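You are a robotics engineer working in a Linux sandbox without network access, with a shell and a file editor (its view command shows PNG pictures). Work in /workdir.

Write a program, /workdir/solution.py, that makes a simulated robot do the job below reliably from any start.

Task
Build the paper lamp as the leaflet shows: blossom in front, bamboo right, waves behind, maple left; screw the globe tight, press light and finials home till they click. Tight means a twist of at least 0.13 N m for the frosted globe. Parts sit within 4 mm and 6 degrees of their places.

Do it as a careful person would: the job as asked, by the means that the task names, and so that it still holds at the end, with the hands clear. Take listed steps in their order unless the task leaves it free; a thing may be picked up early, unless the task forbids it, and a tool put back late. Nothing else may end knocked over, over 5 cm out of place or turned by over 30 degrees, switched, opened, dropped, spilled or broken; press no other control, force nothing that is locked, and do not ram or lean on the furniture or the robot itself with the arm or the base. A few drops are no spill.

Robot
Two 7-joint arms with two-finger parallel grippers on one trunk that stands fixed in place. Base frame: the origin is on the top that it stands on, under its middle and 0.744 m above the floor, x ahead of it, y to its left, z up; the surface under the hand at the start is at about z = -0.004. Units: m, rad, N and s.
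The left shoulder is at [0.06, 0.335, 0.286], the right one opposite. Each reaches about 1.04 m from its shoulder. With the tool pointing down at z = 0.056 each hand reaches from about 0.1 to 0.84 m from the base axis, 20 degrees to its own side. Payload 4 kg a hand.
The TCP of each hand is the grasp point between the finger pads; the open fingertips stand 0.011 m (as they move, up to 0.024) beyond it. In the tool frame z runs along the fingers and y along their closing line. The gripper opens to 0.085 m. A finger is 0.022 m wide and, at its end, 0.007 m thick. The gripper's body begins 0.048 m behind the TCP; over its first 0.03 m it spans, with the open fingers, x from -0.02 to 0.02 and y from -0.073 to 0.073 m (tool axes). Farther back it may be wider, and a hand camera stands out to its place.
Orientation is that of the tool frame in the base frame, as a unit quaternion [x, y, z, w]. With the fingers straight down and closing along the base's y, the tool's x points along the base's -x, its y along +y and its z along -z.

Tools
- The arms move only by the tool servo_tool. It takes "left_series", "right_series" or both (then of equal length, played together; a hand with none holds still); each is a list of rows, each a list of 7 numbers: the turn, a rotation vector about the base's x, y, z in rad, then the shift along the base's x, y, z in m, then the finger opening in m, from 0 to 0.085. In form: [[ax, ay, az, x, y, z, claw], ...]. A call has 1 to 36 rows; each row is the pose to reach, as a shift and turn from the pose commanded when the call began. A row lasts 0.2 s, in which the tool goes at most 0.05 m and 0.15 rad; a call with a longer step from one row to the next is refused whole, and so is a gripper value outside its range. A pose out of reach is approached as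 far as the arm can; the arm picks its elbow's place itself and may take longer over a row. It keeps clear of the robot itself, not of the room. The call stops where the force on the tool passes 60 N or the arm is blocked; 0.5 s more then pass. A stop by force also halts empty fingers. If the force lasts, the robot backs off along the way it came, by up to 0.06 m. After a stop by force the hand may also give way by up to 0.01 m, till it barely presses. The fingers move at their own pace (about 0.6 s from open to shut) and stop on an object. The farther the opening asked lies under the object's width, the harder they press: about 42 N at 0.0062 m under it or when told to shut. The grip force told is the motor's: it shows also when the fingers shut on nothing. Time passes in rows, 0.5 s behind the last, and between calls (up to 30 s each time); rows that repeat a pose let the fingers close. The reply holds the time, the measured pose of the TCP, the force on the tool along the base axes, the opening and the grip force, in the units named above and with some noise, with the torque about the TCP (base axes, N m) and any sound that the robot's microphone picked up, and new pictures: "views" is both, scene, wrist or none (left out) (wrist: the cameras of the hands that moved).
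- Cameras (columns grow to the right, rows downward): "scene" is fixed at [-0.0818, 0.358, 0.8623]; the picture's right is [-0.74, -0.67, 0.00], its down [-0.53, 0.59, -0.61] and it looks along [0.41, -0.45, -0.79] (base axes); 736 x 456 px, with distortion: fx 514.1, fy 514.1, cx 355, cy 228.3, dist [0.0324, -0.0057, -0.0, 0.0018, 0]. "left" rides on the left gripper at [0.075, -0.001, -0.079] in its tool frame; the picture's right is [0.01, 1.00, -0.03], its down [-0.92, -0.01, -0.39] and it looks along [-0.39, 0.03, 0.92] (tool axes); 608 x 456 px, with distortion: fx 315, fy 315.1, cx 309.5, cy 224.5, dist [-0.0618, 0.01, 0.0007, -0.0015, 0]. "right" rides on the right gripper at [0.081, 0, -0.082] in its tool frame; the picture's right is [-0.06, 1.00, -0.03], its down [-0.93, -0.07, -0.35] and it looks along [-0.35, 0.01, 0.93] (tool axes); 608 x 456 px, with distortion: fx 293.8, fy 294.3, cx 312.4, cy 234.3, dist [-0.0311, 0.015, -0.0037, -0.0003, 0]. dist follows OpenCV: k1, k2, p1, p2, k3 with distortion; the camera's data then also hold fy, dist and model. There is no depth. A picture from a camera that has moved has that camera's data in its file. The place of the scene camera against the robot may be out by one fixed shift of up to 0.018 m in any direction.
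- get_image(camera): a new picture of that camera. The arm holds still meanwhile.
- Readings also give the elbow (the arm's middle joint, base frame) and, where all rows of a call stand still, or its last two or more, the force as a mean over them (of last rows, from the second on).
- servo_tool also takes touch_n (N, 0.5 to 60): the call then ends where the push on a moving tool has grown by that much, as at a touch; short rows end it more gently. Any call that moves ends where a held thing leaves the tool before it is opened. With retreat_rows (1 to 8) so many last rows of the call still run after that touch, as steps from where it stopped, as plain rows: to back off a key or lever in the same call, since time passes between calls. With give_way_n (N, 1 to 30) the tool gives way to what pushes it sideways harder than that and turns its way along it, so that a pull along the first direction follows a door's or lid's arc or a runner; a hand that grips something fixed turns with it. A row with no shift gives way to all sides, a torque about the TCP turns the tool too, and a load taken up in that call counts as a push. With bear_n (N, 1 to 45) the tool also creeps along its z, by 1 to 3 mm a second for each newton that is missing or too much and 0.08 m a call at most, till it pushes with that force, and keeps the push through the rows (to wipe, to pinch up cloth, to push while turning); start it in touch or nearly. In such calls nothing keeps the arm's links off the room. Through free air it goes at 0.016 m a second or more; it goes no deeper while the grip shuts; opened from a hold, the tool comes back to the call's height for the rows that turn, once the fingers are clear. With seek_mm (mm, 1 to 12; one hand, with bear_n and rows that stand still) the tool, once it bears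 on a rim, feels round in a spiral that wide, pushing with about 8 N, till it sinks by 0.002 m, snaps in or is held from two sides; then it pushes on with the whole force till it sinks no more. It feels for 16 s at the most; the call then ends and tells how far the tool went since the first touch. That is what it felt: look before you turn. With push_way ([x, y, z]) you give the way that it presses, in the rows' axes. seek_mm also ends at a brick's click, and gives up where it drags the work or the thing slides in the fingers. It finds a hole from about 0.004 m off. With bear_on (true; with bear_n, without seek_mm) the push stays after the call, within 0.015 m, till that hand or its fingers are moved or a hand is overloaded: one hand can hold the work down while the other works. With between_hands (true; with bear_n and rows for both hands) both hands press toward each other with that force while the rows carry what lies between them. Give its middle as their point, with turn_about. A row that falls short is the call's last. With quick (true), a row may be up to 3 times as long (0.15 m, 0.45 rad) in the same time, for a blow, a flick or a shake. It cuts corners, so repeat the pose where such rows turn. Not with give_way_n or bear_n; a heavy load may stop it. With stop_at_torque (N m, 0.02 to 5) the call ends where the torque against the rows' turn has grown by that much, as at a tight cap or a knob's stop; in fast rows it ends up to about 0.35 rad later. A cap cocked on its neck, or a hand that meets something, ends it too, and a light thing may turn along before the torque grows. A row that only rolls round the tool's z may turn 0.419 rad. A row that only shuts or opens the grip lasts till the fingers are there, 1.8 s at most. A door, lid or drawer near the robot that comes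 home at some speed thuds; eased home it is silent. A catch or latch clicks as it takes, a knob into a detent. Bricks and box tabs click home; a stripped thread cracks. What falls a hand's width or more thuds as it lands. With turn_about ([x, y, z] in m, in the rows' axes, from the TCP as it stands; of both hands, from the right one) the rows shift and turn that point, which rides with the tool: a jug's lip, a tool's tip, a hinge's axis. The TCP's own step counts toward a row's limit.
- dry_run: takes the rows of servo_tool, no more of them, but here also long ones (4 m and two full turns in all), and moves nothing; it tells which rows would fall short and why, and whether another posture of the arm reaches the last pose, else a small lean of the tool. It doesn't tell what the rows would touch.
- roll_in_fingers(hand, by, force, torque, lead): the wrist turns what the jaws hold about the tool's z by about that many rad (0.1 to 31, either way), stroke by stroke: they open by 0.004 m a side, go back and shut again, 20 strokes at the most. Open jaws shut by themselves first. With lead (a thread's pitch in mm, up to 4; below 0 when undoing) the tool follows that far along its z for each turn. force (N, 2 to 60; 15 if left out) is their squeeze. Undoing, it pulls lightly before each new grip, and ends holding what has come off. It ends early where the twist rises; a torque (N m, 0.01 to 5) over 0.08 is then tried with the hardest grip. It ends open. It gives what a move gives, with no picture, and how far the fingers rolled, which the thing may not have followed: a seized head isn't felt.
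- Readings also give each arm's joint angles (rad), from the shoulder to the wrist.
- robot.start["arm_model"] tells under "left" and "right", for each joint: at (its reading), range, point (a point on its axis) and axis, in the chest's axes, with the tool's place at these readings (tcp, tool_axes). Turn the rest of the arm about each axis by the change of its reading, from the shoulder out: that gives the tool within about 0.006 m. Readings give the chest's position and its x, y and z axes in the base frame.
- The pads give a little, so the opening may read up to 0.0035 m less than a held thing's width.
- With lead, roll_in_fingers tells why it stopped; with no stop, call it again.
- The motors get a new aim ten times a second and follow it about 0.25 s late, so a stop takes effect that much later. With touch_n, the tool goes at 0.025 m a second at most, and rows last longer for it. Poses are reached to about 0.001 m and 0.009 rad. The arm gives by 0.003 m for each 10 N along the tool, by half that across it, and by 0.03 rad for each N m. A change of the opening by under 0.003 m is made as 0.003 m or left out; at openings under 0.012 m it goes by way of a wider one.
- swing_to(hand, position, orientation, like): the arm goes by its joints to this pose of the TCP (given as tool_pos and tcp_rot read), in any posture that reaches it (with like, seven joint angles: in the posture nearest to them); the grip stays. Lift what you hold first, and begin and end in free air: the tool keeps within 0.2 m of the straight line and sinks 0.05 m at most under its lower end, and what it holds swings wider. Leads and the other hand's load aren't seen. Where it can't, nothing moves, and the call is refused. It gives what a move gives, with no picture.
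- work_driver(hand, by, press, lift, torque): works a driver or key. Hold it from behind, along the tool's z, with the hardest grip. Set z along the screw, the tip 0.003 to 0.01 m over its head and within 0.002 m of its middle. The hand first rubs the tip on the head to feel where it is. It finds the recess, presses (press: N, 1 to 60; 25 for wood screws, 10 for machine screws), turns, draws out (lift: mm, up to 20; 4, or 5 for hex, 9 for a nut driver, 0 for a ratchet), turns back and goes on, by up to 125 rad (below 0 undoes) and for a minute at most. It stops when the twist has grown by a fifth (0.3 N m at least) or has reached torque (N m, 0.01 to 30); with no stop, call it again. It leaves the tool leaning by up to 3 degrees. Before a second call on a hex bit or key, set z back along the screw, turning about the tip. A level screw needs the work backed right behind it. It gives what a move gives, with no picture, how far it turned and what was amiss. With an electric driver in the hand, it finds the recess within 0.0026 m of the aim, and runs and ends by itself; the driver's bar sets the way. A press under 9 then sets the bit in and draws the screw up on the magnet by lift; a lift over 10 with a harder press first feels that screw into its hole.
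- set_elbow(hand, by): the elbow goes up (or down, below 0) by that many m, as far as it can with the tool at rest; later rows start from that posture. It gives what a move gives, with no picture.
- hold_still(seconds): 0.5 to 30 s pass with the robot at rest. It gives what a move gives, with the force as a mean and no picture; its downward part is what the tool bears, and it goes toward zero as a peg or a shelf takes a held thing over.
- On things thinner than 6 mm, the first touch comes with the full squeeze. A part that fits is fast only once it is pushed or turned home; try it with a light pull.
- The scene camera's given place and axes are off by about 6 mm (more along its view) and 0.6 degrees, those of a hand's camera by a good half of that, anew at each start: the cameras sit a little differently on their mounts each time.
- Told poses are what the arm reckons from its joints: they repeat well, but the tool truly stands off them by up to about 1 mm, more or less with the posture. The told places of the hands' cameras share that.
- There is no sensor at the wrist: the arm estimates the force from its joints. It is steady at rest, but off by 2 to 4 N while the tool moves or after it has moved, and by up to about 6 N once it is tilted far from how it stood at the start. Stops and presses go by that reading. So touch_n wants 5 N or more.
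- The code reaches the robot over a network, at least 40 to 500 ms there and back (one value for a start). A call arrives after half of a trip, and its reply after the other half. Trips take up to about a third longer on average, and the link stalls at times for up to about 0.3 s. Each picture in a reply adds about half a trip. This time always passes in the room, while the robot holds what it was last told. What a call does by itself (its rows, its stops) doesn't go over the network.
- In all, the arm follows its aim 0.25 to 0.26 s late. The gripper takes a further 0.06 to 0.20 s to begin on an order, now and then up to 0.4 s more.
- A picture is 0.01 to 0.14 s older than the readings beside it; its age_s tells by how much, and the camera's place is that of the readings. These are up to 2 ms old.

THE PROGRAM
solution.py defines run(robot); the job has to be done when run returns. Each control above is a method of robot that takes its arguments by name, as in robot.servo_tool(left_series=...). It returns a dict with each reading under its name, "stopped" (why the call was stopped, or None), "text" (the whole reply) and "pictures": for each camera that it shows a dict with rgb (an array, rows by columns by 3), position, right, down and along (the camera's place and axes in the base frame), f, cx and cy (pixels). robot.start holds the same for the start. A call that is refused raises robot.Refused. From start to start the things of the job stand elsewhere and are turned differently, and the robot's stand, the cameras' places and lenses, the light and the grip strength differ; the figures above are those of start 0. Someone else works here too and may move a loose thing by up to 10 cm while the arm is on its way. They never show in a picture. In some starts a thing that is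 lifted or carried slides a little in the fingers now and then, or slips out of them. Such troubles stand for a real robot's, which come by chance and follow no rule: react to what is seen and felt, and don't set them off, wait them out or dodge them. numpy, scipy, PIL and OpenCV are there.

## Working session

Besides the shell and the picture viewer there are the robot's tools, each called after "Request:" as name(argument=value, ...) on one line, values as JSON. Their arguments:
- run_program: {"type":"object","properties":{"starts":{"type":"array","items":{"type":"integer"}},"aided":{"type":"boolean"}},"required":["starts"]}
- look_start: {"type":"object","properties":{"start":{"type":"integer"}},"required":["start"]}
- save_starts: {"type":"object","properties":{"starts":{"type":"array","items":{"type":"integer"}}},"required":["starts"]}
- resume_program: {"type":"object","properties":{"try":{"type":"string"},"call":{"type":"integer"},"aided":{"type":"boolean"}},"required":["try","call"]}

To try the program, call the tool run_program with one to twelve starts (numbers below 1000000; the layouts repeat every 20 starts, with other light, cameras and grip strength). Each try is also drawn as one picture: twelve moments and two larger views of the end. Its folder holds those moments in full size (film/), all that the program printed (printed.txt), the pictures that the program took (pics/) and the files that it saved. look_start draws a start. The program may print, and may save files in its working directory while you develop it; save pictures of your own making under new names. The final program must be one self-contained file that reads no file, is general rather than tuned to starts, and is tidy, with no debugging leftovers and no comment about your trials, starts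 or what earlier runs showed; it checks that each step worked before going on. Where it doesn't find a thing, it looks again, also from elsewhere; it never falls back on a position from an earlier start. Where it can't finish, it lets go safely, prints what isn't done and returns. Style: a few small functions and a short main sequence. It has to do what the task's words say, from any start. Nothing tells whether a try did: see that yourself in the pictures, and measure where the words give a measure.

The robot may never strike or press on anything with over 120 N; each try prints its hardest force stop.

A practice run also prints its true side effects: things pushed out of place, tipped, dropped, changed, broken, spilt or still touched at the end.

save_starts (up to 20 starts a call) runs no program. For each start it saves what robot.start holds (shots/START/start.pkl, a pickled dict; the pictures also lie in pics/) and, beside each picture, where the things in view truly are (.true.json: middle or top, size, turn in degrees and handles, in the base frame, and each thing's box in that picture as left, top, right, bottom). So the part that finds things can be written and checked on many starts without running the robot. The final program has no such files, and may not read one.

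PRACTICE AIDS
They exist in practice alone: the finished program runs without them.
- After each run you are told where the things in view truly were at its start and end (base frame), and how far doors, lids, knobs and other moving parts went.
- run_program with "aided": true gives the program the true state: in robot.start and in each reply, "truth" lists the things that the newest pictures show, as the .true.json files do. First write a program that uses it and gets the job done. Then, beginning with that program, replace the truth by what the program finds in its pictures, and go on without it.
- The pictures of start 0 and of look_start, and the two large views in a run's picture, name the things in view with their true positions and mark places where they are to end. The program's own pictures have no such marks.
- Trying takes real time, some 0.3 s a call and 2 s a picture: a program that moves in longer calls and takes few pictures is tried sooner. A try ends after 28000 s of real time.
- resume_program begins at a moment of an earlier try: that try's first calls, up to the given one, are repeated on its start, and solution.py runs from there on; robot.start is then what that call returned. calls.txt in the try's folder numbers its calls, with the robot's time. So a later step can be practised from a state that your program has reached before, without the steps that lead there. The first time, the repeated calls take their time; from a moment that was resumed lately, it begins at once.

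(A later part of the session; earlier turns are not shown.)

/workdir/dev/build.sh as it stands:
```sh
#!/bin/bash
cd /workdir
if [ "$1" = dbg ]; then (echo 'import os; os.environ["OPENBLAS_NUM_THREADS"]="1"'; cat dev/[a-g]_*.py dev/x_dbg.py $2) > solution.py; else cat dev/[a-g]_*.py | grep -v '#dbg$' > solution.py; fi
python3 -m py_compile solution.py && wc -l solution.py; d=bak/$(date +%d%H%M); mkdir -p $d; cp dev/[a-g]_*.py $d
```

```bash
cd /workdir && dev/build.sh && sed -n 1,420p solution.py
```

```text
1524 solution.py
"""Builds the paper lamp as its leaflet shows, with the hand cameras as the only eyes."""
import collections
import copy
import functools
import itertools

import cv2
import numpy as np
from scipy.spatial import ConvexHull
from scipy.spatial.transform import Rotation

X, Y, UP = np.eye(3)
OPEN = 0.085


class Mishap(Exception):
    """A step did not go as planned."""


class Stuck(Exception):
    """The job can't be finished."""


class Lost(Mishap):
    """A part of some kind has to be looked for near a point."""

    def __init__(self, text, kind, point):
        super().__init__(text)
        self.kind, self.point = kind, point


# ---------------------------------------------------------------- geometry

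def vec(*v):
    return np.array(v, float)


def length(v):
    return np.linalg.norm(v, axis=-1)


def unit(v):
    return v / (length(v)[..., None] + 1e-12)


def turn(v):
    return Rotation.from_rotvec(v).as_matrix()


def rotvec(R):
    return cv2.Rodrigues(R)[0].ravel()


def wrap(a, period=2 * np.pi):
    return (a + period / 2) % period - period / 2


def arc(a, b):
    """Rotation vector of the shortest turn from direction a to direction b."""
    c = np.cross(a, b)
    return unit(c) * np.arctan2(length(c), a @ b)


class Pose:
    def __init__(self, p=(0, 0, 0), R=np.eye(3)):
        self.p, self.R = np.array(p, float), R

    def __matmul__(self, other):
        return Pose(self(other.p), self.R @ other.R)

    def __call__(self, points):
        return np.asarray(points) @ self.R.T + self.p

    def __add__(self, shift):
        return Pose(self.p + shift, self.R)

    @property
    def inv(self):
        return Pose(-self.p @ self.R, self.R.T)

    def nudged(self, twist):
        return self @ Pose(twist[:3], turn(twist[3:6]))


def down(yaw=0.0, lean=(0, 0, 0)):
    """Tool axes with the fingers down, turned by yaw and then leant."""
    return turn(lean) @ turn(UP * yaw) @ np.diag([-1.0, 1.0, -1.0])


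def yaw_and_lean(R):
    lean = arc(-UP, R[:, 2])
    y = turn(-lean) @ R[:, 1]
    return np.arctan2(-y[0], y[1]), lean


def fingertip(opening):
    """How far the fingertips stand beyond the TCP."""
    return np.sqrt(0.0572**2 - (opening / 2 - 0.0053)**2) - 0.0326


# ---------------------------------------------------------------- shapes

def block(size, z, x=0.0, y=0.0):
    """Corners of a box that stands at height z, in mm."""
    return [(x + a * size[0] / 2, y + b * size[1] / 2, z + c * size[2]) for a in (-1, 1) for b in (-1, 1) for c in (0, 1)]


def circle(r, z, x=0.0, y=0.0, n=20):
    a = (np.arange(n) + 0.5) * 2 * np.pi / n
    r = r / np.cos(np.pi / n) ** (1 if n == 4 else 0.5)
    return [(x + r * np.cos(t), y + r * np.sin(t), z) for t in a]


def turned(*profile):
    return [c for r, z in profile for c in circle(r, z)]


class Shape:
    """A part as convex solids and the rims of its holes, with points along all their edges."""

    def __init__(self, scale, solids, rims=(), least=1):
        self.scale, self.planes, self.corners, rows = scale, [], [], []

        def edge(a, b, n1, n2, rim):
            n = max(least, round(length(b - a) / 0.003))
            rows.extend(np.r_[a + (b - a) * f, unit(b - a), n1, n2, rim] for f in (np.arange(n) + 0.5) / n)

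        for corners in solids:
            hull = ConvexHull(np.array(corners) * scale / 1000)
            self.corners.append(hull.points)
            self.planes.append(np.unique(hull.equations.round(7), axis=0))
            for i, neighbours in enumerate(hull.neighbors):
                for k, j in enumerate(neighbours):
                    n1, n2 = hull.equations[[i, j], :3]
                    if i < j and n1 @ n2 < 0.9999:
                        edge(*hull.points[np.delete(hull.simplices[i], k)], n1, n2, 0)
        for rim in rims:
            rim = np.array(rim) * scale / 1000
            for a, b in zip(rim, np.roll(rim, -1, 0)):
                edge(a, b, UP if a[2] else -UP, np.cross(UP, unit(b - a)), 1)
        rows = np.array(rows)
        self.points, self.along, self.n1, self.n2 = np.split(rows[:, :12], 4, axis=1)
        self.rim = rows[:, 12] > 0
        self.size = np.ptp(np.concatenate(self.corners), axis=0)

    def first_hit(self, eye, rays):
        """How far each ray from the eye goes before it meets the shape."""
        first = np.full(len(rays), np.inf)
        for planes in self.planes:
            slope = rays @ planes[:, :3].T
            t = -(planes[:, :3] @ eye + planes[:, 3]) / np.where(np.abs(slope) < 1e-9, 1e-9, slope)
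            enter, leave = np.where(slope < -1e-9, t, 0).max(1), np.where(slope >= -1e-9, t, np.inf).min(1)
            first = np.where(enter < leave, np.minimum(first, enter), first)
        return first

    def gap(self, points):
        """About how far the points lie outside the shape."""
        return np.min([(points @ planes[:, :3].T + planes[:, 3]).max(-1) for planes in self.planes], 0)

    def outline(self, eye):
        """The edge points that show as an outline from the eye, and their outward ways."""
        ray = unit(self.points - eye)
        f1, f2 = (self.n1 * ray).sum(1), (self.n2 * ray).sum(1)
        keep = np.where(self.rim, f1 < -0.55, f1 * f2 < 0)
        points, ray, rim = self.points[keep], ray[keep], self.rim[keep]
        out = np.cross(ray, self.along[keep])
        slant = length(out)
        out = unit(out) * np.sign((out * (self.n2[keep] + self.n1[keep] * ~rim[:, None])).sum(1))[:, None]
        beside = points + np.where(rim[:, None], self.n1[keep], out) * 0.0006 - eye
        behind = self.first_hit(eye, unit(beside)) - length(beside)
        keep = (behind > np.where(rim, 0, 0.004)) & (slant > 0.2)
        return points[keep], out[keep]


CORNERS = [(1, -1), (1, 1), (-1, -1), (-1, 1)]


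def base_shape(scale):
    holes = [circle(9.5, 30, 50 * a, 50 * b, n=4) for a, b in CORNERS] + [circle(18.55, 30, n=36)]
    shape = Shape(scale, [block((137.8, 137.8, 30), 0)], holes + [circle(68.9, 30, n=4)[::-1]])
    shape.n2[~shape.rim] = shape.n1[~shape.rim]
    return shape


# ---------------------------------------------------------------- seeing

def sample(image, uv):
    uv = uv.astype(np.float32)
    return cv2.remap(image, uv[..., 0], uv[..., 1], cv2.INTER_LINEAR, borderMode=cv2.BORDER_REPLICATE)


def hue(colour):
    return np.log(colour[..., :2] / colour[..., 1:])


# Ranges of log red/green and log green/blue against the base's wood, and of log brightness against the picture.
STUFFS = {
    "wood": [(-0.15, 0.7), (-0.6, 1.2), (-9, -0.4)],
    "shaded wood": [(-0.45, 0.7), (-0.6, 1.2), (-9, -0.6)],
    "brass": [(-0.2, 0.9), (0.8, 9), (-9, 9)],
    "white": [(-1.6, -0.4), (-1.2, 0.4), (0.7, 9)],
    "pale": [(-1.2, -0.1), (-0.9, 0.9), (-0.3, 9)],
    "red": [(0.35, 9), (-0.7, 9), (-9, 9)],
}
# Stuffs that outshine the tray: in which channel, over what width at most (m), and by how much (log).
BRIGHTER = {"white": (2, 0.048, 0.55), "pale": (1, 0.015, 0.3)}


class View:
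    """A picture of a hand camera, in linear light."""

    def __init__(self, arm, picture):
        self.arm, self.tool, self.width, self.lens = arm, arm.tool, arm.width, picture
        self.load = [Part(arm.load.kind, arm.tool @ arm.load.pose)] if arm.load else []
        self.image = cv2.GaussianBlur((picture["rgb"] / np.float32(255)) ** 2.2, (0, 0), 0.7) + 0.001
        self.level = np.median(self.image[:300:4, ::4, 1])
        self.clear = np.pad(np.ones(np.subtract(self.image.shape[:2], 8), np.float32), 4)
        tip, gap = fingertip(self.width), self.width / 2
        levels = [(0.0125, gap - 0.001, gap + 0.012, tip + 0.001), (0.0125, gap - 0.001, gap + 0.018, tip - 0.034),
                  (0.021, gap, gap + 0.034, tip - 0.04), (0.021, 0.008, 0.075, -0.06), (0.03, -0.01, 0.075, -0.061),
                  (0.05, -0.01, 0.075, -0.07)]
        for side, pair in itertools.product((-1, 1), zip(levels, levels[1:])):
            corners = [(a * x, side * y, z) for x, *ys, z in pair for y in ys for a in (-1, 1)]
            self.paint(self.clear, self.tool(corners), 0)

    @property
    def camera(self):
        return self.tool @ self.arm.mount

    def from_tool(self):
        """The same picture with the tool's frame as the world."""
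        view = copy.copy(self)
        view.tool, view.load = Pose(), []
        return view

    def project(self, points):
        local = self.camera.inv(points)
        x, y = np.moveaxis(local[..., :2] / np.maximum(local[..., 2:], 0.005), -1, 0)
        k1, k2, p1, p2, k3 = self.lens["dist"]
        r = np.minimum(x * x + y * y, 2.5)
        gain = 1 + r * (k1 + r * (k2 + r * k3)) + 2 * (p1 * y + p2 * x)
        return np.stack([self.lens["f"] * (x * gain + p2 * r) + self.lens["cx"] - 0.5,
                         self.lens["fy"] * (y * gain + p1 * r) + self.lens["cy"] - 0.5], -1)

    def paint(self, image, corners, value):
        cv2.fillConvexPoly(image, cv2.convexHull((self.project(corners) * 8).astype(np.int32)), value, shift=3)

    def across(self, points, out, steps):
        """Pixel size at each point, and the picture places along its outward way."""
        pixel = self.camera.inv(points)[:, 2] / self.lens["f"]
        return pixel, self.project(points[:, None] + (out * pixel[:, None])[:, None] * steps[:, None])

    def edges(self, points, out, reach, stuff=None):
        """How many pixels outward of each point its edge lies, how plain that edge is, and the pixel's size."""
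        steps = np.arange(-reach - 3, reach + 3.1, 0.5)
        pixel, uv = self.across(points, out, steps)
        colour = sample(self.image, uv)
        slope = length(colour[:, 6:-4] - colour[:, 4:-6])
        left, peak, right = slope[:, :-2], slope[:, 1:-1], slope[:, 2:]
        plain = length(np.sqrt(colour[:, 9:-3]) - np.sqrt(colour[:, 3:-9]))
        plain = plain / (plain + 0.05) * ((peak >= left) & (peak > right))
        if stuff:
            like = self.likeness(colour, stuff)
            plain = plain * (0.2 + 0.8 * like[:, 2:-10] * (1 - 0.5 * like[:, 10:-2]))
        best = np.arange(len(points)), np.argmax(plain * np.exp(-0.5 * (steps[6:-6] / reach)**2), 1)
        fine = (left - right)[best] / np.minimum((left - 2 * peak + right)[best], -1e-9)
        return steps[6:-6][best[1]] + 0.25 * np.clip(fine, -1, 1), plain[best], pixel

    def likeness(self, colour, stuff):
        """How much colours look like a stuff, from 0 to 1."""
        red, green, blue = np.moveaxis(np.log(colour), -1, 0)
        tones, like = (red - green - self.arm.wood[0], green - blue - self.arm.wood[1], green - np.log(self.level)), 1
        for tone, (low, high), soft in zip(tones, STUFFS[stuff], (0.3, 0.5, 0.7)):
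            like = like * np.clip(np.minimum(tone - low, high - tone) / soft + 0.5, 0, 1)
        return like

    def colours(self, points):
        return sample(self.image, self.project(points)[None])[0]

    def shows(self, points, others=()):
        seen = sample(self.clear, self.project(points)[None])[0] > 0.99
        for other in (*self.load, *others):
            seen &= ~other.hides(self.camera.p, points)
        return seen


def twist_rows(pose, points, out):
    """How a small shift and turn of a pose move its points along their outward ways."""
    out = out @ pose.R
    return np.hstack([out, np.cross(pose.inv(points), out)])


def robust_step(rows, misses, weights, spread, sofar, reach):
    """Least squares that discounts outliers; spread is how far each unknown may stray in all."""
    rows, step = rows * spread, np.zeros(len(spread))
    for _ in range(6):
        w = weights / (1 + ((misses - rows @ step) / (reach / 3))**2)
        step = np.linalg.solve((rows.T * w) @ rows + np.eye(len(step)), (rows.T * w) @ misses - sofar / (spread + 1e-12))
    return step * spread


def pad_edges(view):
    """Points on the sharp edges of the open finger pads, and the ways across them."""
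    tip, gap, rows = fingertip(view.width), view.width / 2, []
    for side, f in itertools.product((-1, 1), np.linspace(0, 1, 8)):
        z = tip - 0.01 - 0.022 * f
        rows += [(0.014 * f - 0.007, side * gap, tip, *X), (-0.011, side * gap, z, *UP),
                 (0.011, side * (gap + 0.00164), z, *UP), (0.011, side * (gap + 0.00665), z, *UP),
                 (0.011, side * (gap + 0.0026 + 0.003 * f), tip - 0.0374, *Y)]
    points, along = np.split(np.array(rows), 2, axis=1)
    return view.tool(points), unit(np.cross(points - view.arm.mount.p, along)) @ view.tool.R.T


def mount_from_pads(arm, views):
    """Shifts the camera's mount to where the pads' edges show best."""
    for step in (0.0012, 0.0004):
        shifts = np.array(list(itertools.product(range(-8, 9), range(-8, 9), range(-12, 13, 2)))) * step
        shifts, score = shifts @ turn(arc(UP, -unit(arm.mount.p))).T, 0
        for view in views:
            points, out = pad_edges(view)
            points = points - (shifts @ view.tool.R.T)[:, None]
            a, b = (np.log(sample(view.image, view.project(points + out * d)).sum(-1) + 0.003) for d in (-0.0007, 0.0007))
            score = score + np.minimum(np.abs(a - b), 0.8).sum(1)
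        arm.mount = arm.mount + shifts[np.argmax(score)]


def calibrate(arm, views, base, scale):
    """Fits the camera's mount, the lamp base's pose and the kit's scale to views of the base and the pads."""
    spread, sofar = np.r_[[0.005] * 3, [0.01] * 3, [0.02] * 3, 0, 0, 0.2, 0.1], np.zeros(13)
    for reach in (8, 8, 6, 4, 3, 2, 1.5, 1.5):
        shape, found = base_shape(scale), []
        for view in views:
            local, out = shape.outline(base.inv(view.camera.p))
            seen = view.shows(base(local))
            points, out = base(local[seen]), out[seen] @ base.R.T
            growth = (out * (points - base(UP * 0.03 * scale))).sum(1)
            for points, out, own in ((points, out, np.c_[twist_rows(base, points, out), growth]), (*pad_edges(view), 0)):
                miss, plain, pixel = view.edges(points, out, reach if np.ndim(own) else 2)
                rows = np.c_[-twist_rows(view.camera, points, out), own + np.zeros((len(out), 7))] / pixel[:, None]
                found.append((rows, miss, plain))
        rows, miss, plain = map(np.concatenate, zip(*found))
        step = robust_step(rows, miss, plain, spread, sofar, reach)
        sofar += step
        arm.mount, base = arm.mount.nudged(step), base.nudged(step[6:]) + -UP * 0.03 * scale * step[12]
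        scale *= 1 + step[12]
    return base, scale, np.mean((np.abs(miss) < 0.7) & (plain > 0.2))


def ground(middle, half, cell, z):
    """A level grid of points."""
    x, y = (m + np.arange(-round(h / cell), round(h / cell) + 1) * cell for m, h in zip(middle, half))
    return np.stack(np.meshgrid(x, y, [z], indexing="ij"), -1)[:, :, 0]


def spot_base(view):
    """Match, rough pose and scale of the lamp base, from its five dark holes."""
    grid = ground((0.32, 0), (0.3, 0.45), 0.002, 0.026)
    image = np.log(sample(view.image[..., 0].copy(), view.project(grid)) + 0.01)
    image += np.random.default_rng(0).normal(0, 0.1, image.shape).astype(np.float32)
    found = []
    for yaw, scale in itertools.product(np.arange(-0.78, 0.78, 0.08), (0.92, 1, 1.08)):
        x, y, _ = np.moveaxis(np.abs(ground((0, 0), (0.1, 0.1), 0.002, 0) @ turn(UP * yaw)) / scale, -1, 0)
        wood = (np.hypot(x, y) > 0.0185) & (np.maximum(abs(x - 0.05), abs(y - 0.05)) > 0.0095)
        match = cv2.matchTemplate(image, np.float32(wood), cv2.TM_CCOEFF_NORMED, mask=np.float32(np.maximum(x, y) < 0.064))
        _, best, _, (j, i) = cv2.minMaxLoc(match)
        found.append((best, Pose(grid[i + 50, j + 50] - UP * 0.03, turn(UP * yaw)), scale))
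    return max(found, key=lambda f: f[0])


# ---------------------------------------------------------------- the parts

CELL, TRAY = 0.002, 0.006


# Where each part is gripped (mm): its width there, the height on it, and how far the fingertips may reach past.
GRIPS = {"light": (35.2, 37, [10]), "globe": (33.3, 26, [10, 7]), "post": (17.8, 130, [14, 1]), "slat": (4.5, 27, [7]),
         "panel": (4.5, 93, [10]), "frame": (13.8, 39, [10]), "finial": (19.8, 10, [7, 4.5, 0.7]),
         "flat slat": (31.5, 2.2, [1])}


class Kind:
    """A sort of part; period is the turn that leaves it as it was (0: any), cuts are its telling heights."""

    def __init__(self, name, count, shape, stuff, period, cuts=(0.3, 0.5, 0.7)):
        self.name, self.count, self.shape, self.stuff, self.period, self.cuts = name, count, shape, stuff, period, cuts
        self.middle = UP * shape.size[2] / 2
        width, height, depths = GRIPS.get(name, (0, 0, []))
        self.width, self.grip, self.depths = width * shape.scale / 1000, UP * height * shape.scale / 1000, vec(*depths) / 1000

    def rests(self):
        """The ways it can rest on a floor, with its middle over the origin."""
        step = min(np.pi / 8, 0.007 / self.shape.size[0])
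        poses = [Pose(R=turn(UP * yaw)) for yaw in np.arange(0, self.period + 0.01, step)]
        tilts = {"light": [90], "globe": [90], "finial": [90, 139]}.get(self.name, [])
        return poses + [Pose(R=turn(UP * i * np.pi / 8)) @ self.tipped(tilt) for tilt in tilts for i in range(16)]

    def tipped(self, degrees):
        pose = Pose(R=turn(Y * np.radians(degrees))) @ Pose(-self.middle)
        return pose + UP * -pose(np.concatenate(self.shape.corners))[:, 2].min()


class Part:
    def __init__(self, kind, pose, score=1.0):
        self.kind, self.shape, self.pose, self.score, self.just_seen = kind, kind.shape, pose, score, False
        self.ink = self.put_by = None

    @property
    def middle(self):
        return self.pose(self.kind.middle)

    @property
    def corners(self):
        return self.pose(np.concatenate(self.shape.corners))

    @property
    def upright(self):
        return self.pose.R[2, 2] > 0.9

    def hides(self, eye, points):
        rays = unit(points - eye)
```

```bash
cd /workdir && sed -n 420,800p solution.py
```

```text
        rays = unit(points - eye)
        if length(np.cross(rays, self.middle - eye)).min(initial=1) > length(self.shape.size) / 2:
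            return np.zeros(len(points), bool)
        return self.shape.first_hit(self.pose.inv(eye), rays @ self.pose.R) < length(points - eye) - 0.001


def kit_kinds(scale):
    def board(height):
        return Shape(scale, [block((88.6, 4.4, height), 0)], least=4)

    plate = [block(size, 0, *np.multiply(at, side)) for side in (-1, 1)
             for size, at in (((128, 24, 8), (0, 52)), ((24, 128, 8), (52, 0)))]
    handle = [block((110, 14, 14), 32), block((10, 12, 24), 8, -45), block((10, 12, 24), 8, 45)]
    frame = Shape(scale, plate + handle, [circle(3.8, 8, 50 * a, 50 * b, n=12) for a, b in CORNERS])
    light = Shape(scale, [turned((17.2, 0), (18, 1.5), (18, 46)), turned((5, 46), (4.5, 57))], [circle(18, 46)[::-1]])
    globe = Shape(scale, [turned((15, 0), (15, 14)), turned((15, 13.5), (16.8, 18), (16.8, 34), (11, 44), (2, 52))])
    post = Shape(scale, [block((18, 18, 152), 0), turned((3, 152), (3, 170.5), (2.2, 172))])
    kinds = [Kind("pin", 0, Shape(scale, [turned((3, 0), (3, 18.5), (2.2, 20))]), "brass", 0),
             Kind("holder", 0, Shape(scale, [block((33, 33, 21), 0)]), None, np.pi / 2),
             Kind("base", 0, base_shape(scale), None, np.pi / 2),
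             Kind("post", 4, post, "shaded wood", np.pi / 2, (0.3, 0.6, 0.85)),
             Kind("panel", 4, board(101), "pale", np.pi, (0.99,)),
             Kind("frame", 1, frame, "wood", np.pi, (0.1, 0.85)),
             Kind("globe", 1, globe, "white", 0),
             Kind("light", 1, light, "white", 0, (0.5, 0.75, 0.8)),
             Kind("slat", 4, board(32), "red", np.pi, (0.6, 0.9)),
             Kind("flat slat", 0, Shape(scale, [block((88.6, 32, 4.4), 0)], least=4), "red", np.pi, (0.9,)),
             Kind("finial", 4, Shape(scale, [turned((10, 0), (10, 14.5), (0.7, 22.7))], [circle(3.2, 0, n=12)]), "brass", 0)]
    return {kind.name: kind for kind in kinds}


def fit(part, views, spread, others=(), reaches=(6, 4, 2, 1.5), lowest=-1, riders=()):
    """The part moved to where its outline, and those of its riders, lie on edges; spread limits each shift and turn."""
    pivot, sofar = Pose(part.middle), np.zeros(7)
    for reach in reaches:
        shift, found, count = pivot @ Pose(-part.middle), [], 5
        for view, piece in itertools.product(views, (part, *riders)):
            pose = shift @ piece.pose
            points, out = piece.shape.outline(pose.inv(view.camera.p))
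            points, out = pose(points[points[:, 2] > lowest]), out[points[:, 2] > lowest] @ pose.R.T
            if not len(points):
                continue
            seen = view.shows(points, [other for other in others if other is not piece])
            count += 0.7 * seen.sum() + 0.3 * view.shows(points).sum()
            if seen.any():
                miss, plain, pixel = view.edges(points[seen], out[seen], reach, piece.kind.stuff)
                found.append((twist_rows(pivot, points[seen], out[seen]) / pixel[:, None], miss - sofar[6], plain))
        if not found:
            return Part(part.kind, part.pose, 0)
        rows, miss, plain = map(np.concatenate, zip(*found))
        rows = np.c_[rows, np.ones(len(rows))]
        step = robust_step(rows, miss, plain, np.r_[spread, 0.1], sofar, reach)
        pivot, sofar = pivot.nudged(step), sofar + step
    return Part(part.kind, pivot @ Pose(-part.middle) @ part.pose, np.sum(plain / (1 + (miss - rows @ step)**4)) / count)


def slide(load, views):
    """How far a load has slid along the pads, by the edges that such a slide moves."""
    way = unit(-views[0].tool.R[2] * (1, 0, 1))
    steps = ground((0, 0.006), (0.004, 0.008), 0.0005, 0).reshape(-1, 3)[:, :2]
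    shifts, score = steps @ [np.cross(Y, way), way], 0
    for view in map(View.from_tool, views):
        points, out = load.shape.outline(load.pose.inv(view.camera.p))
        points, out = load.pose(points), out @ load.pose.R.T
        telling = np.flatnonzero((np.abs(out[:, 1]) < 0.7) & view.shows(points))
        for i in telling[::1 + len(telling) // 40]:
            miss, plain, _ = view.edges(points[i] + shifts, out[i], 1.5)
            score = score + plain / (1 + miss**2)
    return shifts[np.argmax(score / (1 + length(steps / (0.006, 0.025))**2))]


def stuff_map(view, kind, others):
    """Where a picture shows the kind's stuff (as a log likelihood), and where it can tell."""
    like, clear = view.likeness(view.image, kind.stuff), view.clear.copy()
    if kind.stuff in BRIGHTER:
        channel, width, rise = BRIGHTER[kind.stuff]
        tone, half = np.log(view.image[..., channel]), int(width / 2 * view.lens["f"] / max(view.camera.p[2] - 0.03, 0.15))
        backdrop = cv2.morphologyEx(tone, cv2.MORPH_CLOSE, np.ones((half | 1,) * 2)) if kind.stuff == "white" else tone
        backdrop = cv2.morphologyEx(backdrop, cv2.MORPH_OPEN, np.ones((2 * half + 1,) * 2))
        like *= np.clip((tone - backdrop) / rise, 0, 1)
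    for other in others:
        for corners in other.shape.corners:
            view.paint(clear, other.pose(corners), 0)
    return np.dstack([clear * np.log(0.1 + 0.9 * like), clear])


def match_maps(kind, views, grid, others):
    """For each way of resting and each place on the floor, how well the kind's cross-sections match all views."""
    seen = [(view, stuff_map(view, kind, others)) for view in views]
    near = ground((0, 0), [length(kind.shape.size[:2 if kind.period else 3]) / 2 + 0.012] * 2, CELL, 0)
    layers, maps = {}, []
    for rest in kind.rests():
        maps.append(0)
        for z in np.round(2 * rest(kind.middle)[2] * vec(*kind.cuts), 4):
            if z not in layers:
                total = sum(sample(image, view.project(grid + UP * z)) for view, image in seen)
                layers[z] = np.exp((total[..., 0] - 0.7) / (total[..., 1] + 0.3))
            gap = kind.shape.gap(rest.inv(near + UP * z))
            inside, around = gap < 0.0005, (gap > 0.002) & (gap < 0.008)
            maps[-1] += cv2.filter2D(layers[z], -1, inside / inside.sum() - around / around.sum()) / len(kind.cuts)
    return np.array(maps)


def ink(panel, views, others):
    """How the hue of a panel's print differs from its paper, on average."""
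    size, total, count = panel.shape.size, np.zeros(2), 20
    points = panel.pose(ground((0, 0.55 * size[2]), size[[0, 2]] * 0.35, 0.003, 0).reshape(-1, 3)[:, [0, 2, 1]])
    for view in views:
        colours = view.colours(points)[view.shows(points, others)]
        if len(colours) > 50 and abs(unit(view.camera.p - panel.middle) @ panel.pose.R[:, 1]) > 0.15:
            tint = hue(colours) - np.median(hue(colours[np.argsort(-colours.sum(1))[:len(colours) // 5]]), 0)
            total, count = total + tint[length(tint) > 0.25].sum(0), count + len(tint)
    return total / count


def streaked(finial, views, others):
    """How far the gleams on a lying finial run along its axis, from 0 to 1."""
    up = unit(finial.pose.R[2] * (1, 1, 0))
    points = [turn(UP * angle) @ up * 10 + UP * z for angle in np.linspace(-0.8, 0.8, 7) for z in (2, 5.5, 9, 12.5)]
    points = finial.pose(vec(*points) * finial.shape.scale / 1000)
    tones = [np.log(view.colours(points).sum(1)).reshape(7, 4) for view in views if view.shows(points, others).all()]
    return sum(tone.mean(1).var() for tone in tones) / (sum(tone.var() for tone in tones) + 0.01)


def marked(part, views, others):
    """How well the marks show that tell a part from its look-alikes: a print, or brass on top or round about."""
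    def brass(points):
        colours = np.concatenate([view.colours(points)[view.shows(points, others)] for view in views])
        return views[0].likeness(colours, "brass").sum() / (len(colours) + 1)

    if part.kind.name == "panel":
        return min(1, 0.5 + 8 * length(ink(part, views, others)))
    if part.kind.name == "finial":
        likely = 1 if part.upright else 0.87 if part.pose.R[2, 2] < -0.4 else 0.65 + 0.7 * streaked(part, views, others)**2
        return likely * (1 - brass(part.middle + circle(0.017, 0)))**2
    top = brass(part.pose(np.outer(np.linspace(0.88, 0.97, 4), part.shape.size * UP)))
    return {"post": 0.5 + 0.7 * top, "light": 0.7 + 0.5 * top, "globe": 1 - top}.get(part.kind.name, 1)


def squared(post, views, others):
    """The post turned so that the dark lines of its grooves lie in the middles of its faces."""
    turns = turn(np.outer(np.radians(np.arange(360)), UP))
    across = vec(*itertools.product([9], (-4.5, 0, 4.5), range(35, 140, 13))) * post.shape.scale / 1000
    points, score = post.pose(across @ turns.transpose(0, 2, 1)).reshape(-1, 3), 0
    for view in views:
        tone = np.log(view.colours(points).sum(1)).reshape(360, 3, -1)
        dip = (np.minimum(tone[:, 0], tone[:, 2]) - tone[:, 1]) * view.shows(points, others).reshape(360, 3, -1).all(1)
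        facing = turns[:, :, 0] @ unit(post.pose.inv(view.camera.p) * (1, 1, 0))
        score = score + (dip.sum(1) * np.clip(4 * facing - 1, 0, 1)).reshape(4, 90).sum(0)
    return Part(post.kind, post.pose @ Pose(R=turns[np.argmax(score)]))


def settle(part, views, others):
    """Fits a part that rests on the top, perhaps with its foot in a holder."""
    name = part.kind.name
    height, tilt = {"finial": (0.002, 0.005), "panel": (0.0004, 0.005), "flat slat": (0.0015, 0.03)}.get(name, (0.0004, 0.001))
    spread, lowest = (0.01, 0.01, height, tilt, tilt), 0.016 if part.upright and name in ("post", "slat", "panel") else -1
    part = fit(part, views, (*spread, 0.3), others, lowest=lowest)
    for _ in range(2 * (name == "post" and part.upright)):
        part = fit(squared(part, views, others), views, (*spread, 0), others, (4, 1.5), lowest)
    part.score *= marked(part, views, others)
    return part


def best_of(parts):
    return max(parts, key=lambda part: part.score)


def polish(part, views, others, floors):
    """Tries a part on floors that much higher or lower, and a post also turned."""
    eye = np.mean([view.camera.p for view in views], 0) - part.middle
    if part.kind.name == "post" and part.upright:
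        part = best_of([part, settle(Part(part.kind, part.pose @ Pose(R=turn(UP * 0.8))), views, others)])
    rival = best_of([part] + [settle(Part(part.kind, part.pose + eye * step / eye[2]), views, others) for step in floors])
    return rival if rival.score > (1.6 if part.kind.name in ("slat", "post") else 1.07) * part.score else part


def find(kind, views, grid, others, floors=(-TRAY,), prior=lambda points: 1):
    """The likeliest part of a kind on the grid's floor, apart from the other parts; prior weighs the places."""
    def nearest_views(point):
        return sorted(views, key=lambda view: length(view.camera.p - point) - view.shows(point[None], others)[0])[:5]

    maps, rests, found = match_maps(kind, views, grid, others), kind.rests(), []
    for _ in range(max(6, len(grid) // 20)):
        spot = grid[np.unravel_index((maps.max(0) * prior(grid)).argmax(), maps.shape[1:])]
        away = length(grid - spot)
        match, spots = maps[:, away < 0.015], grid[away < 0.015]
        maps[:, away < (0.015 if kind.period else 0.6 * kind.shape.size[2])] = -1
        ranks = np.argsort(-match.max(1))[:2]
        if not kind.period:
            best = np.argmax(match[1:].max(1))
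            ranks = range(0, len(rests), 2) if kind.name == "finial" else [0, 1 + best, 1 + (best + 8) % 16]
        for r in ranks:
            found.append(settle(Part(kind, rests[r] + spots[match[r].argmax()]), nearest_views(spot + kind.middle), others))
            found[-1].weight = prior(spot) * np.clip(match.max() / (0.45 if kind.stuff in ("red", "white") else 0.25), 0, 1)
            found[-1].score *= found[-1].weight
        if best_of(found).score > 0.45:
            break
    best = best_of(found)
    part = polish(settle(best, nearest_views(best.middle), others), nearest_views(best.middle), others, floors)
    return Part(kind, part.pose, part.score * best.weight)


# ---------------------------------------------------------------- the arms

def line(start, goal, step=0.04, long_way=False):
    """Poses along the straight way from start to goal."""
    (yaw0, lean0), (yaw1, lean1) = yaw_and_lean(start.R), yaw_and_lean(goal.R)
    spin = wrap(yaw1 - yaw0)
    spin -= long_way * np.copysign(2 * np.pi, spin)
    n = int(max(length(goal.p - start.p), (abs(spin) + length(lean1 - lean0)) * min(0.28, 30 * step)) / step) + 1
    return [Pose(start.p + (goal.p - start.p) * f, down(yaw0 + spin * f, lean0 + (lean1 - lean0) * f))
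            for f in np.arange(1, n + 1) / n]


@functools.cache
def hand_points(opening, width):
    """Points on the hand and wrist, with a margin, while it closes from an opening to a width."""
    gap, tip = 500 * opening, 1000 * fingertip(width)
    boxes = [((-12, 12), (500 * width + 3, gap + 8), (tip - 6, tip)), ((-12, 12), (gap, gap + 15), (tip - 42, tip - 5)),
             ((-17, 17), (gap, gap + 36), (tip - 58, tip - 39)), ((-19, 19), (gap, gap * 0.6 + 53), (-60, tip - 56)),
             ((-19, 19), (40, gap * 0.3 + 64), (-100, -46)), ((-23, 23), (0, 45), (-100, -46)),
             ((-40, 40), (0, 27), (-200, -100)), ((-27, 27), (0, 41), (-200, -100)),
             ((-59, -35), (0, 20), (-124, -81)), ((40, 105), (0, 25), (-125, -78)), ((35, 85), (0, 50), (-175, -138)),
             ((-50, 50), (0, 50), (-360, -200))]
    points = []
    for box in boxes:
        step = 3 if box[2][1] > 0 else 5 if box[2][1] > -150 else 12
        lattice = np.stack(np.meshgrid(*(np.linspace(a, b, int((b - a) / step) + 2) for a, b in box)), -1).reshape(-1, 3)
        points.append(lattice[np.isclose(lattice[:, :, None], box).any((1, 2)) & (lattice[:, 1] >= 0)])
    points = np.concatenate(points) / 1000
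    return np.float32(np.r_[points, points * (1, -1, 1)])


class Arm:
    """One arm with its hand and camera; load is the part that it holds, posed in the tool's frame."""

    def __init__(self, robot, side):
        self.robot, self.side, self.sign = robot, side, 1 if side == "left" else -1
        self.model = {key: np.array(value) for key, value in robot.start["arm_model"][side].items()}
        self.chest = np.array(robot.start["chest position"])
        self.shoulder = self.chest + self.model["point"][1]
        self.links = length(np.diff([*self.model["point"][[1, 3, 5]], self.model["tcp"]], axis=0))
        self.opening, self.load, self.source, self.wood, self.clicked = OPEN, None, None, None, False
        self.read(robot.start)
        picture = robot.start["pictures"][side]
        axes = Rotation.from_matrix(np.transpose([picture[axis] for axis in ("right", "down", "along")]))
        self.mount = self.tool.inv @ Pose(picture["position"], axes.as_matrix())

    def read(self, reply):
        position, turned_by, self.q, self.moment, self.width = (
            np.array(reply[f"{self.side}_{key}"]) for key in ("tool_pos", "tcp_rot", "joint angles", "moment", "grip_width"))
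        self.tool, self.reply = Pose(position, Rotation.from_quat(turned_by).as_matrix()), reply
        self.clicked |= "snap" in reply["text"] or "click" in reply["text"]
        if self.load and (self.width < 0.5 * self.load.kind.width or "left the tool" in reply["text"]):
            kind, point, self.load = self.load.kind, self.tool(self.load.middle), None
            raise Lost(f"the {kind.name} slipped out of the fingers", kind, point)
        return reply["stopped"]

    def call(self, control, **arguments):
        return self.read(getattr(self.robot, control)(hand=self.side, **arguments))

    def look(self):
        return View(self, self.robot.get_image(camera=self.side)["pictures"][self.side])

    def reckon(self, q):
        """The tool's pose at joint angles q, and how it changes with them."""
        m, R, t, points, axes = self.model, np.eye(3), self.chest, [], []
        for step, point, axis in zip(turn(m["axis"] * (q - m["at"])[:, None]), m["point"], m["axis"]):
            points.append(R @ point + t)
            axes.append(R @ axis)
            R = R @ step
            t = points[-1] - R @ point
        tool = Pose(R @ m["tcp"] + t, R @ m["tool_axes"].T)
        return tool, np.hstack([np.cross(axes, tool.p - points), axes]).T

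    def nearer(self, q, goal, free=1):
        """Joint angles one least step nearer to the goal, and how far off it q is."""
        tool, J = self.reckon(q)
        miss, J = np.r_[goal.p - tool.p, rotvec(goal.R @ tool.R.T)], J * free
        step = J.T @ np.linalg.solve(J @ J.T + 1e-5 * np.eye(6), miss)
        return q + step * 0.4 / max(0.4, np.abs(step).max()), length(miss)

    def allows(self, q, margin):
        return np.all((q > self.model["range"][:, 0] + margin) & (q < self.model["range"][:, 1] - margin))

    def has_room(self, tool, margin):
        """Whether the arm and hand keep off the trunk's pole, the other arm and their own column."""
        links = np.linspace(self.shoulder, tool(-UP * self.links[2]), 12)[:, :2]
        hand = tool(hand_points(0.05, 0.05)[::60])
        own, other = self.shoulder[:2], self.shoulder[:2] * (1, -1)
        girth = np.interp(hand[:, 2], (0.05, 0.12, 0.2), (0.04, 0.06, 0.1))
        gaps = [length(links) - 0.075, length(links - other) - 0.15, length(hand[:, :2]) - 0.07,
                length(hand[:, :2] - other) - girth, length(hand[:, :2] - own) - 0.065]
        return np.concatenate(gaps).min() > margin

    def posture(self, goal, margin=0.05):
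        """Joint angles for a tool pose with the elbow up, or None where the arm can't take it."""
        m, (upper, fore, hand) = self.model, self.links
        to = goal(-UP * hand) - self.shoulder
        bend = np.arccos(np.clip((to @ to - upper**2 - fore**2) / (2 * upper * fore), -1, 1))
        if not (0.4 < bend < m["range"][3, 1] and self.has_room(goal, margin / 8)):
            return None
        lift = np.arccos(unit(to)[2]) - np.arctan2(fore * np.sin(bend), upper + fore * np.cos(bend))
        q = vec(np.arctan2(to[1], to[0]) * m["axis"][0, 2], lift, 0, bend, 0, np.pi - lift - bend, 0)
        q[6] = wrap(yaw_and_lean(goal.R)[0] - yaw_and_lean(self.reckon(q)[0].R)[0]) * np.sign(m["axis"][6, 2])
        for _ in range(14):
            q, miss = self.nearer(q, goal, vec(1, 1, 0, 1, 1, 1, 1))
            if miss < 1e-3:
                return wrap(q) if self.allows(wrap(q), margin) else None
        return None

    def strain(self, q, poses):
        """How far the elbow would hang aside after these poses; endless where the arm would leave its range."""
        for pose in poses:
            q, miss = self.nearer(self.nearer(q, pose)[0], pose)
            if miss > 0.03 or not (self.allows(q, 0.03) and self.has_room(pose, 0)):
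                return np.inf
        return abs(q[2] * np.sin(q[1]))

    def rows(self, rows, **options):
        series = [[*map(float, row), float(self.opening)] for row in rows]
        return self.read(self.robot.servo_tool(**{self.side + "_series": series}, **options))

    def play(self, poses, **options):
        """Goes through the poses; tells why it stopped short, if it did."""
        for i in range(0, len(poses), 36):
            stopped = self.rows([np.r_[rotvec(p.R @ self.tool.R.T), p.p - self.tool.p] for p in poses[i:i + 36]], **options)
            if stopped:
                return stopped
        return None

    def move(self, goal, step=0.04, **options):
        return self.play(line(self.tool, goal, step) + [goal], **options)

    def fingers(self, opening):
        self.opening = opening
        self.rows(np.zeros((2, 6)))

    def press(self, force):
        """Presses down; it aims a little toward the shoulder, since the arm gives the other way."""
        way = unit(0.3 * unit((self.shoulder - self.tool.p) * (1, 1, 0)) - UP)
        self.rows(np.zeros((6, 6)), bear_n=force, push_way=way.tolist())

    def above(self, pose, height):
        """The pose raised to a height at least; right by the other arm, the way up slants off its shoulder."""
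        away = (pose.p - self.shoulder * (1, -1, 1)) * (1, 1, 0)
        lack = min(0.17, 0.06 + 0.5 * height) - length(away)
        return pose + (UP * max(0, height - pose.p[2]) + unit(away) * max(0, lack))

    def rise(self, height):
        if self.tool.p[2] < height - 0.003:
            self.move(self.above(self.tool, height))

    def travel(self, goal, height, opening=None):
        """Up to a height, across while the fingers take their opening, and straight down to the goal."""
        self.rise(height)
        over, self.opening = self.above(goal, height), opening or self.opening
        ways = (line(self.tool, over, long_way=long_way) + line(over, goal) for long_way in (False, True))
        way = next((way for way in ways if self.strain(self.q, way) < 0.25), None)
        if way is None:
            self.move(self.tool + UP * 0.05)
            if not (self.swing(over + UP * 0.05) or self.swing(over)):
                self.detour(over)
            way = line(self.tool, over) + line(over, goal)
        self.play(way + [goal])
        if length(self.tool.p - goal.p) > 0.008 or length(rotvec(self.tool.R.T @ goal.R)) > 0.05:
            raise Mishap(f"the {self.side} hand did not get where it should")

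    def swing(self, goal):
        """Tries to go to the goal by the joints, ending with the elbow up."""
        q, quaternion = self.posture(goal), Rotation.from_matrix(goal.R).as_quat()
        if q is None:
            return False
        try:
            self.call("swing_to", position=goal.p.tolist(), orientation=quaternion.tolist(), like=q.tolist())
        except self.robot.Refused:
            return False
        return True

    def detour(self, goal):
```

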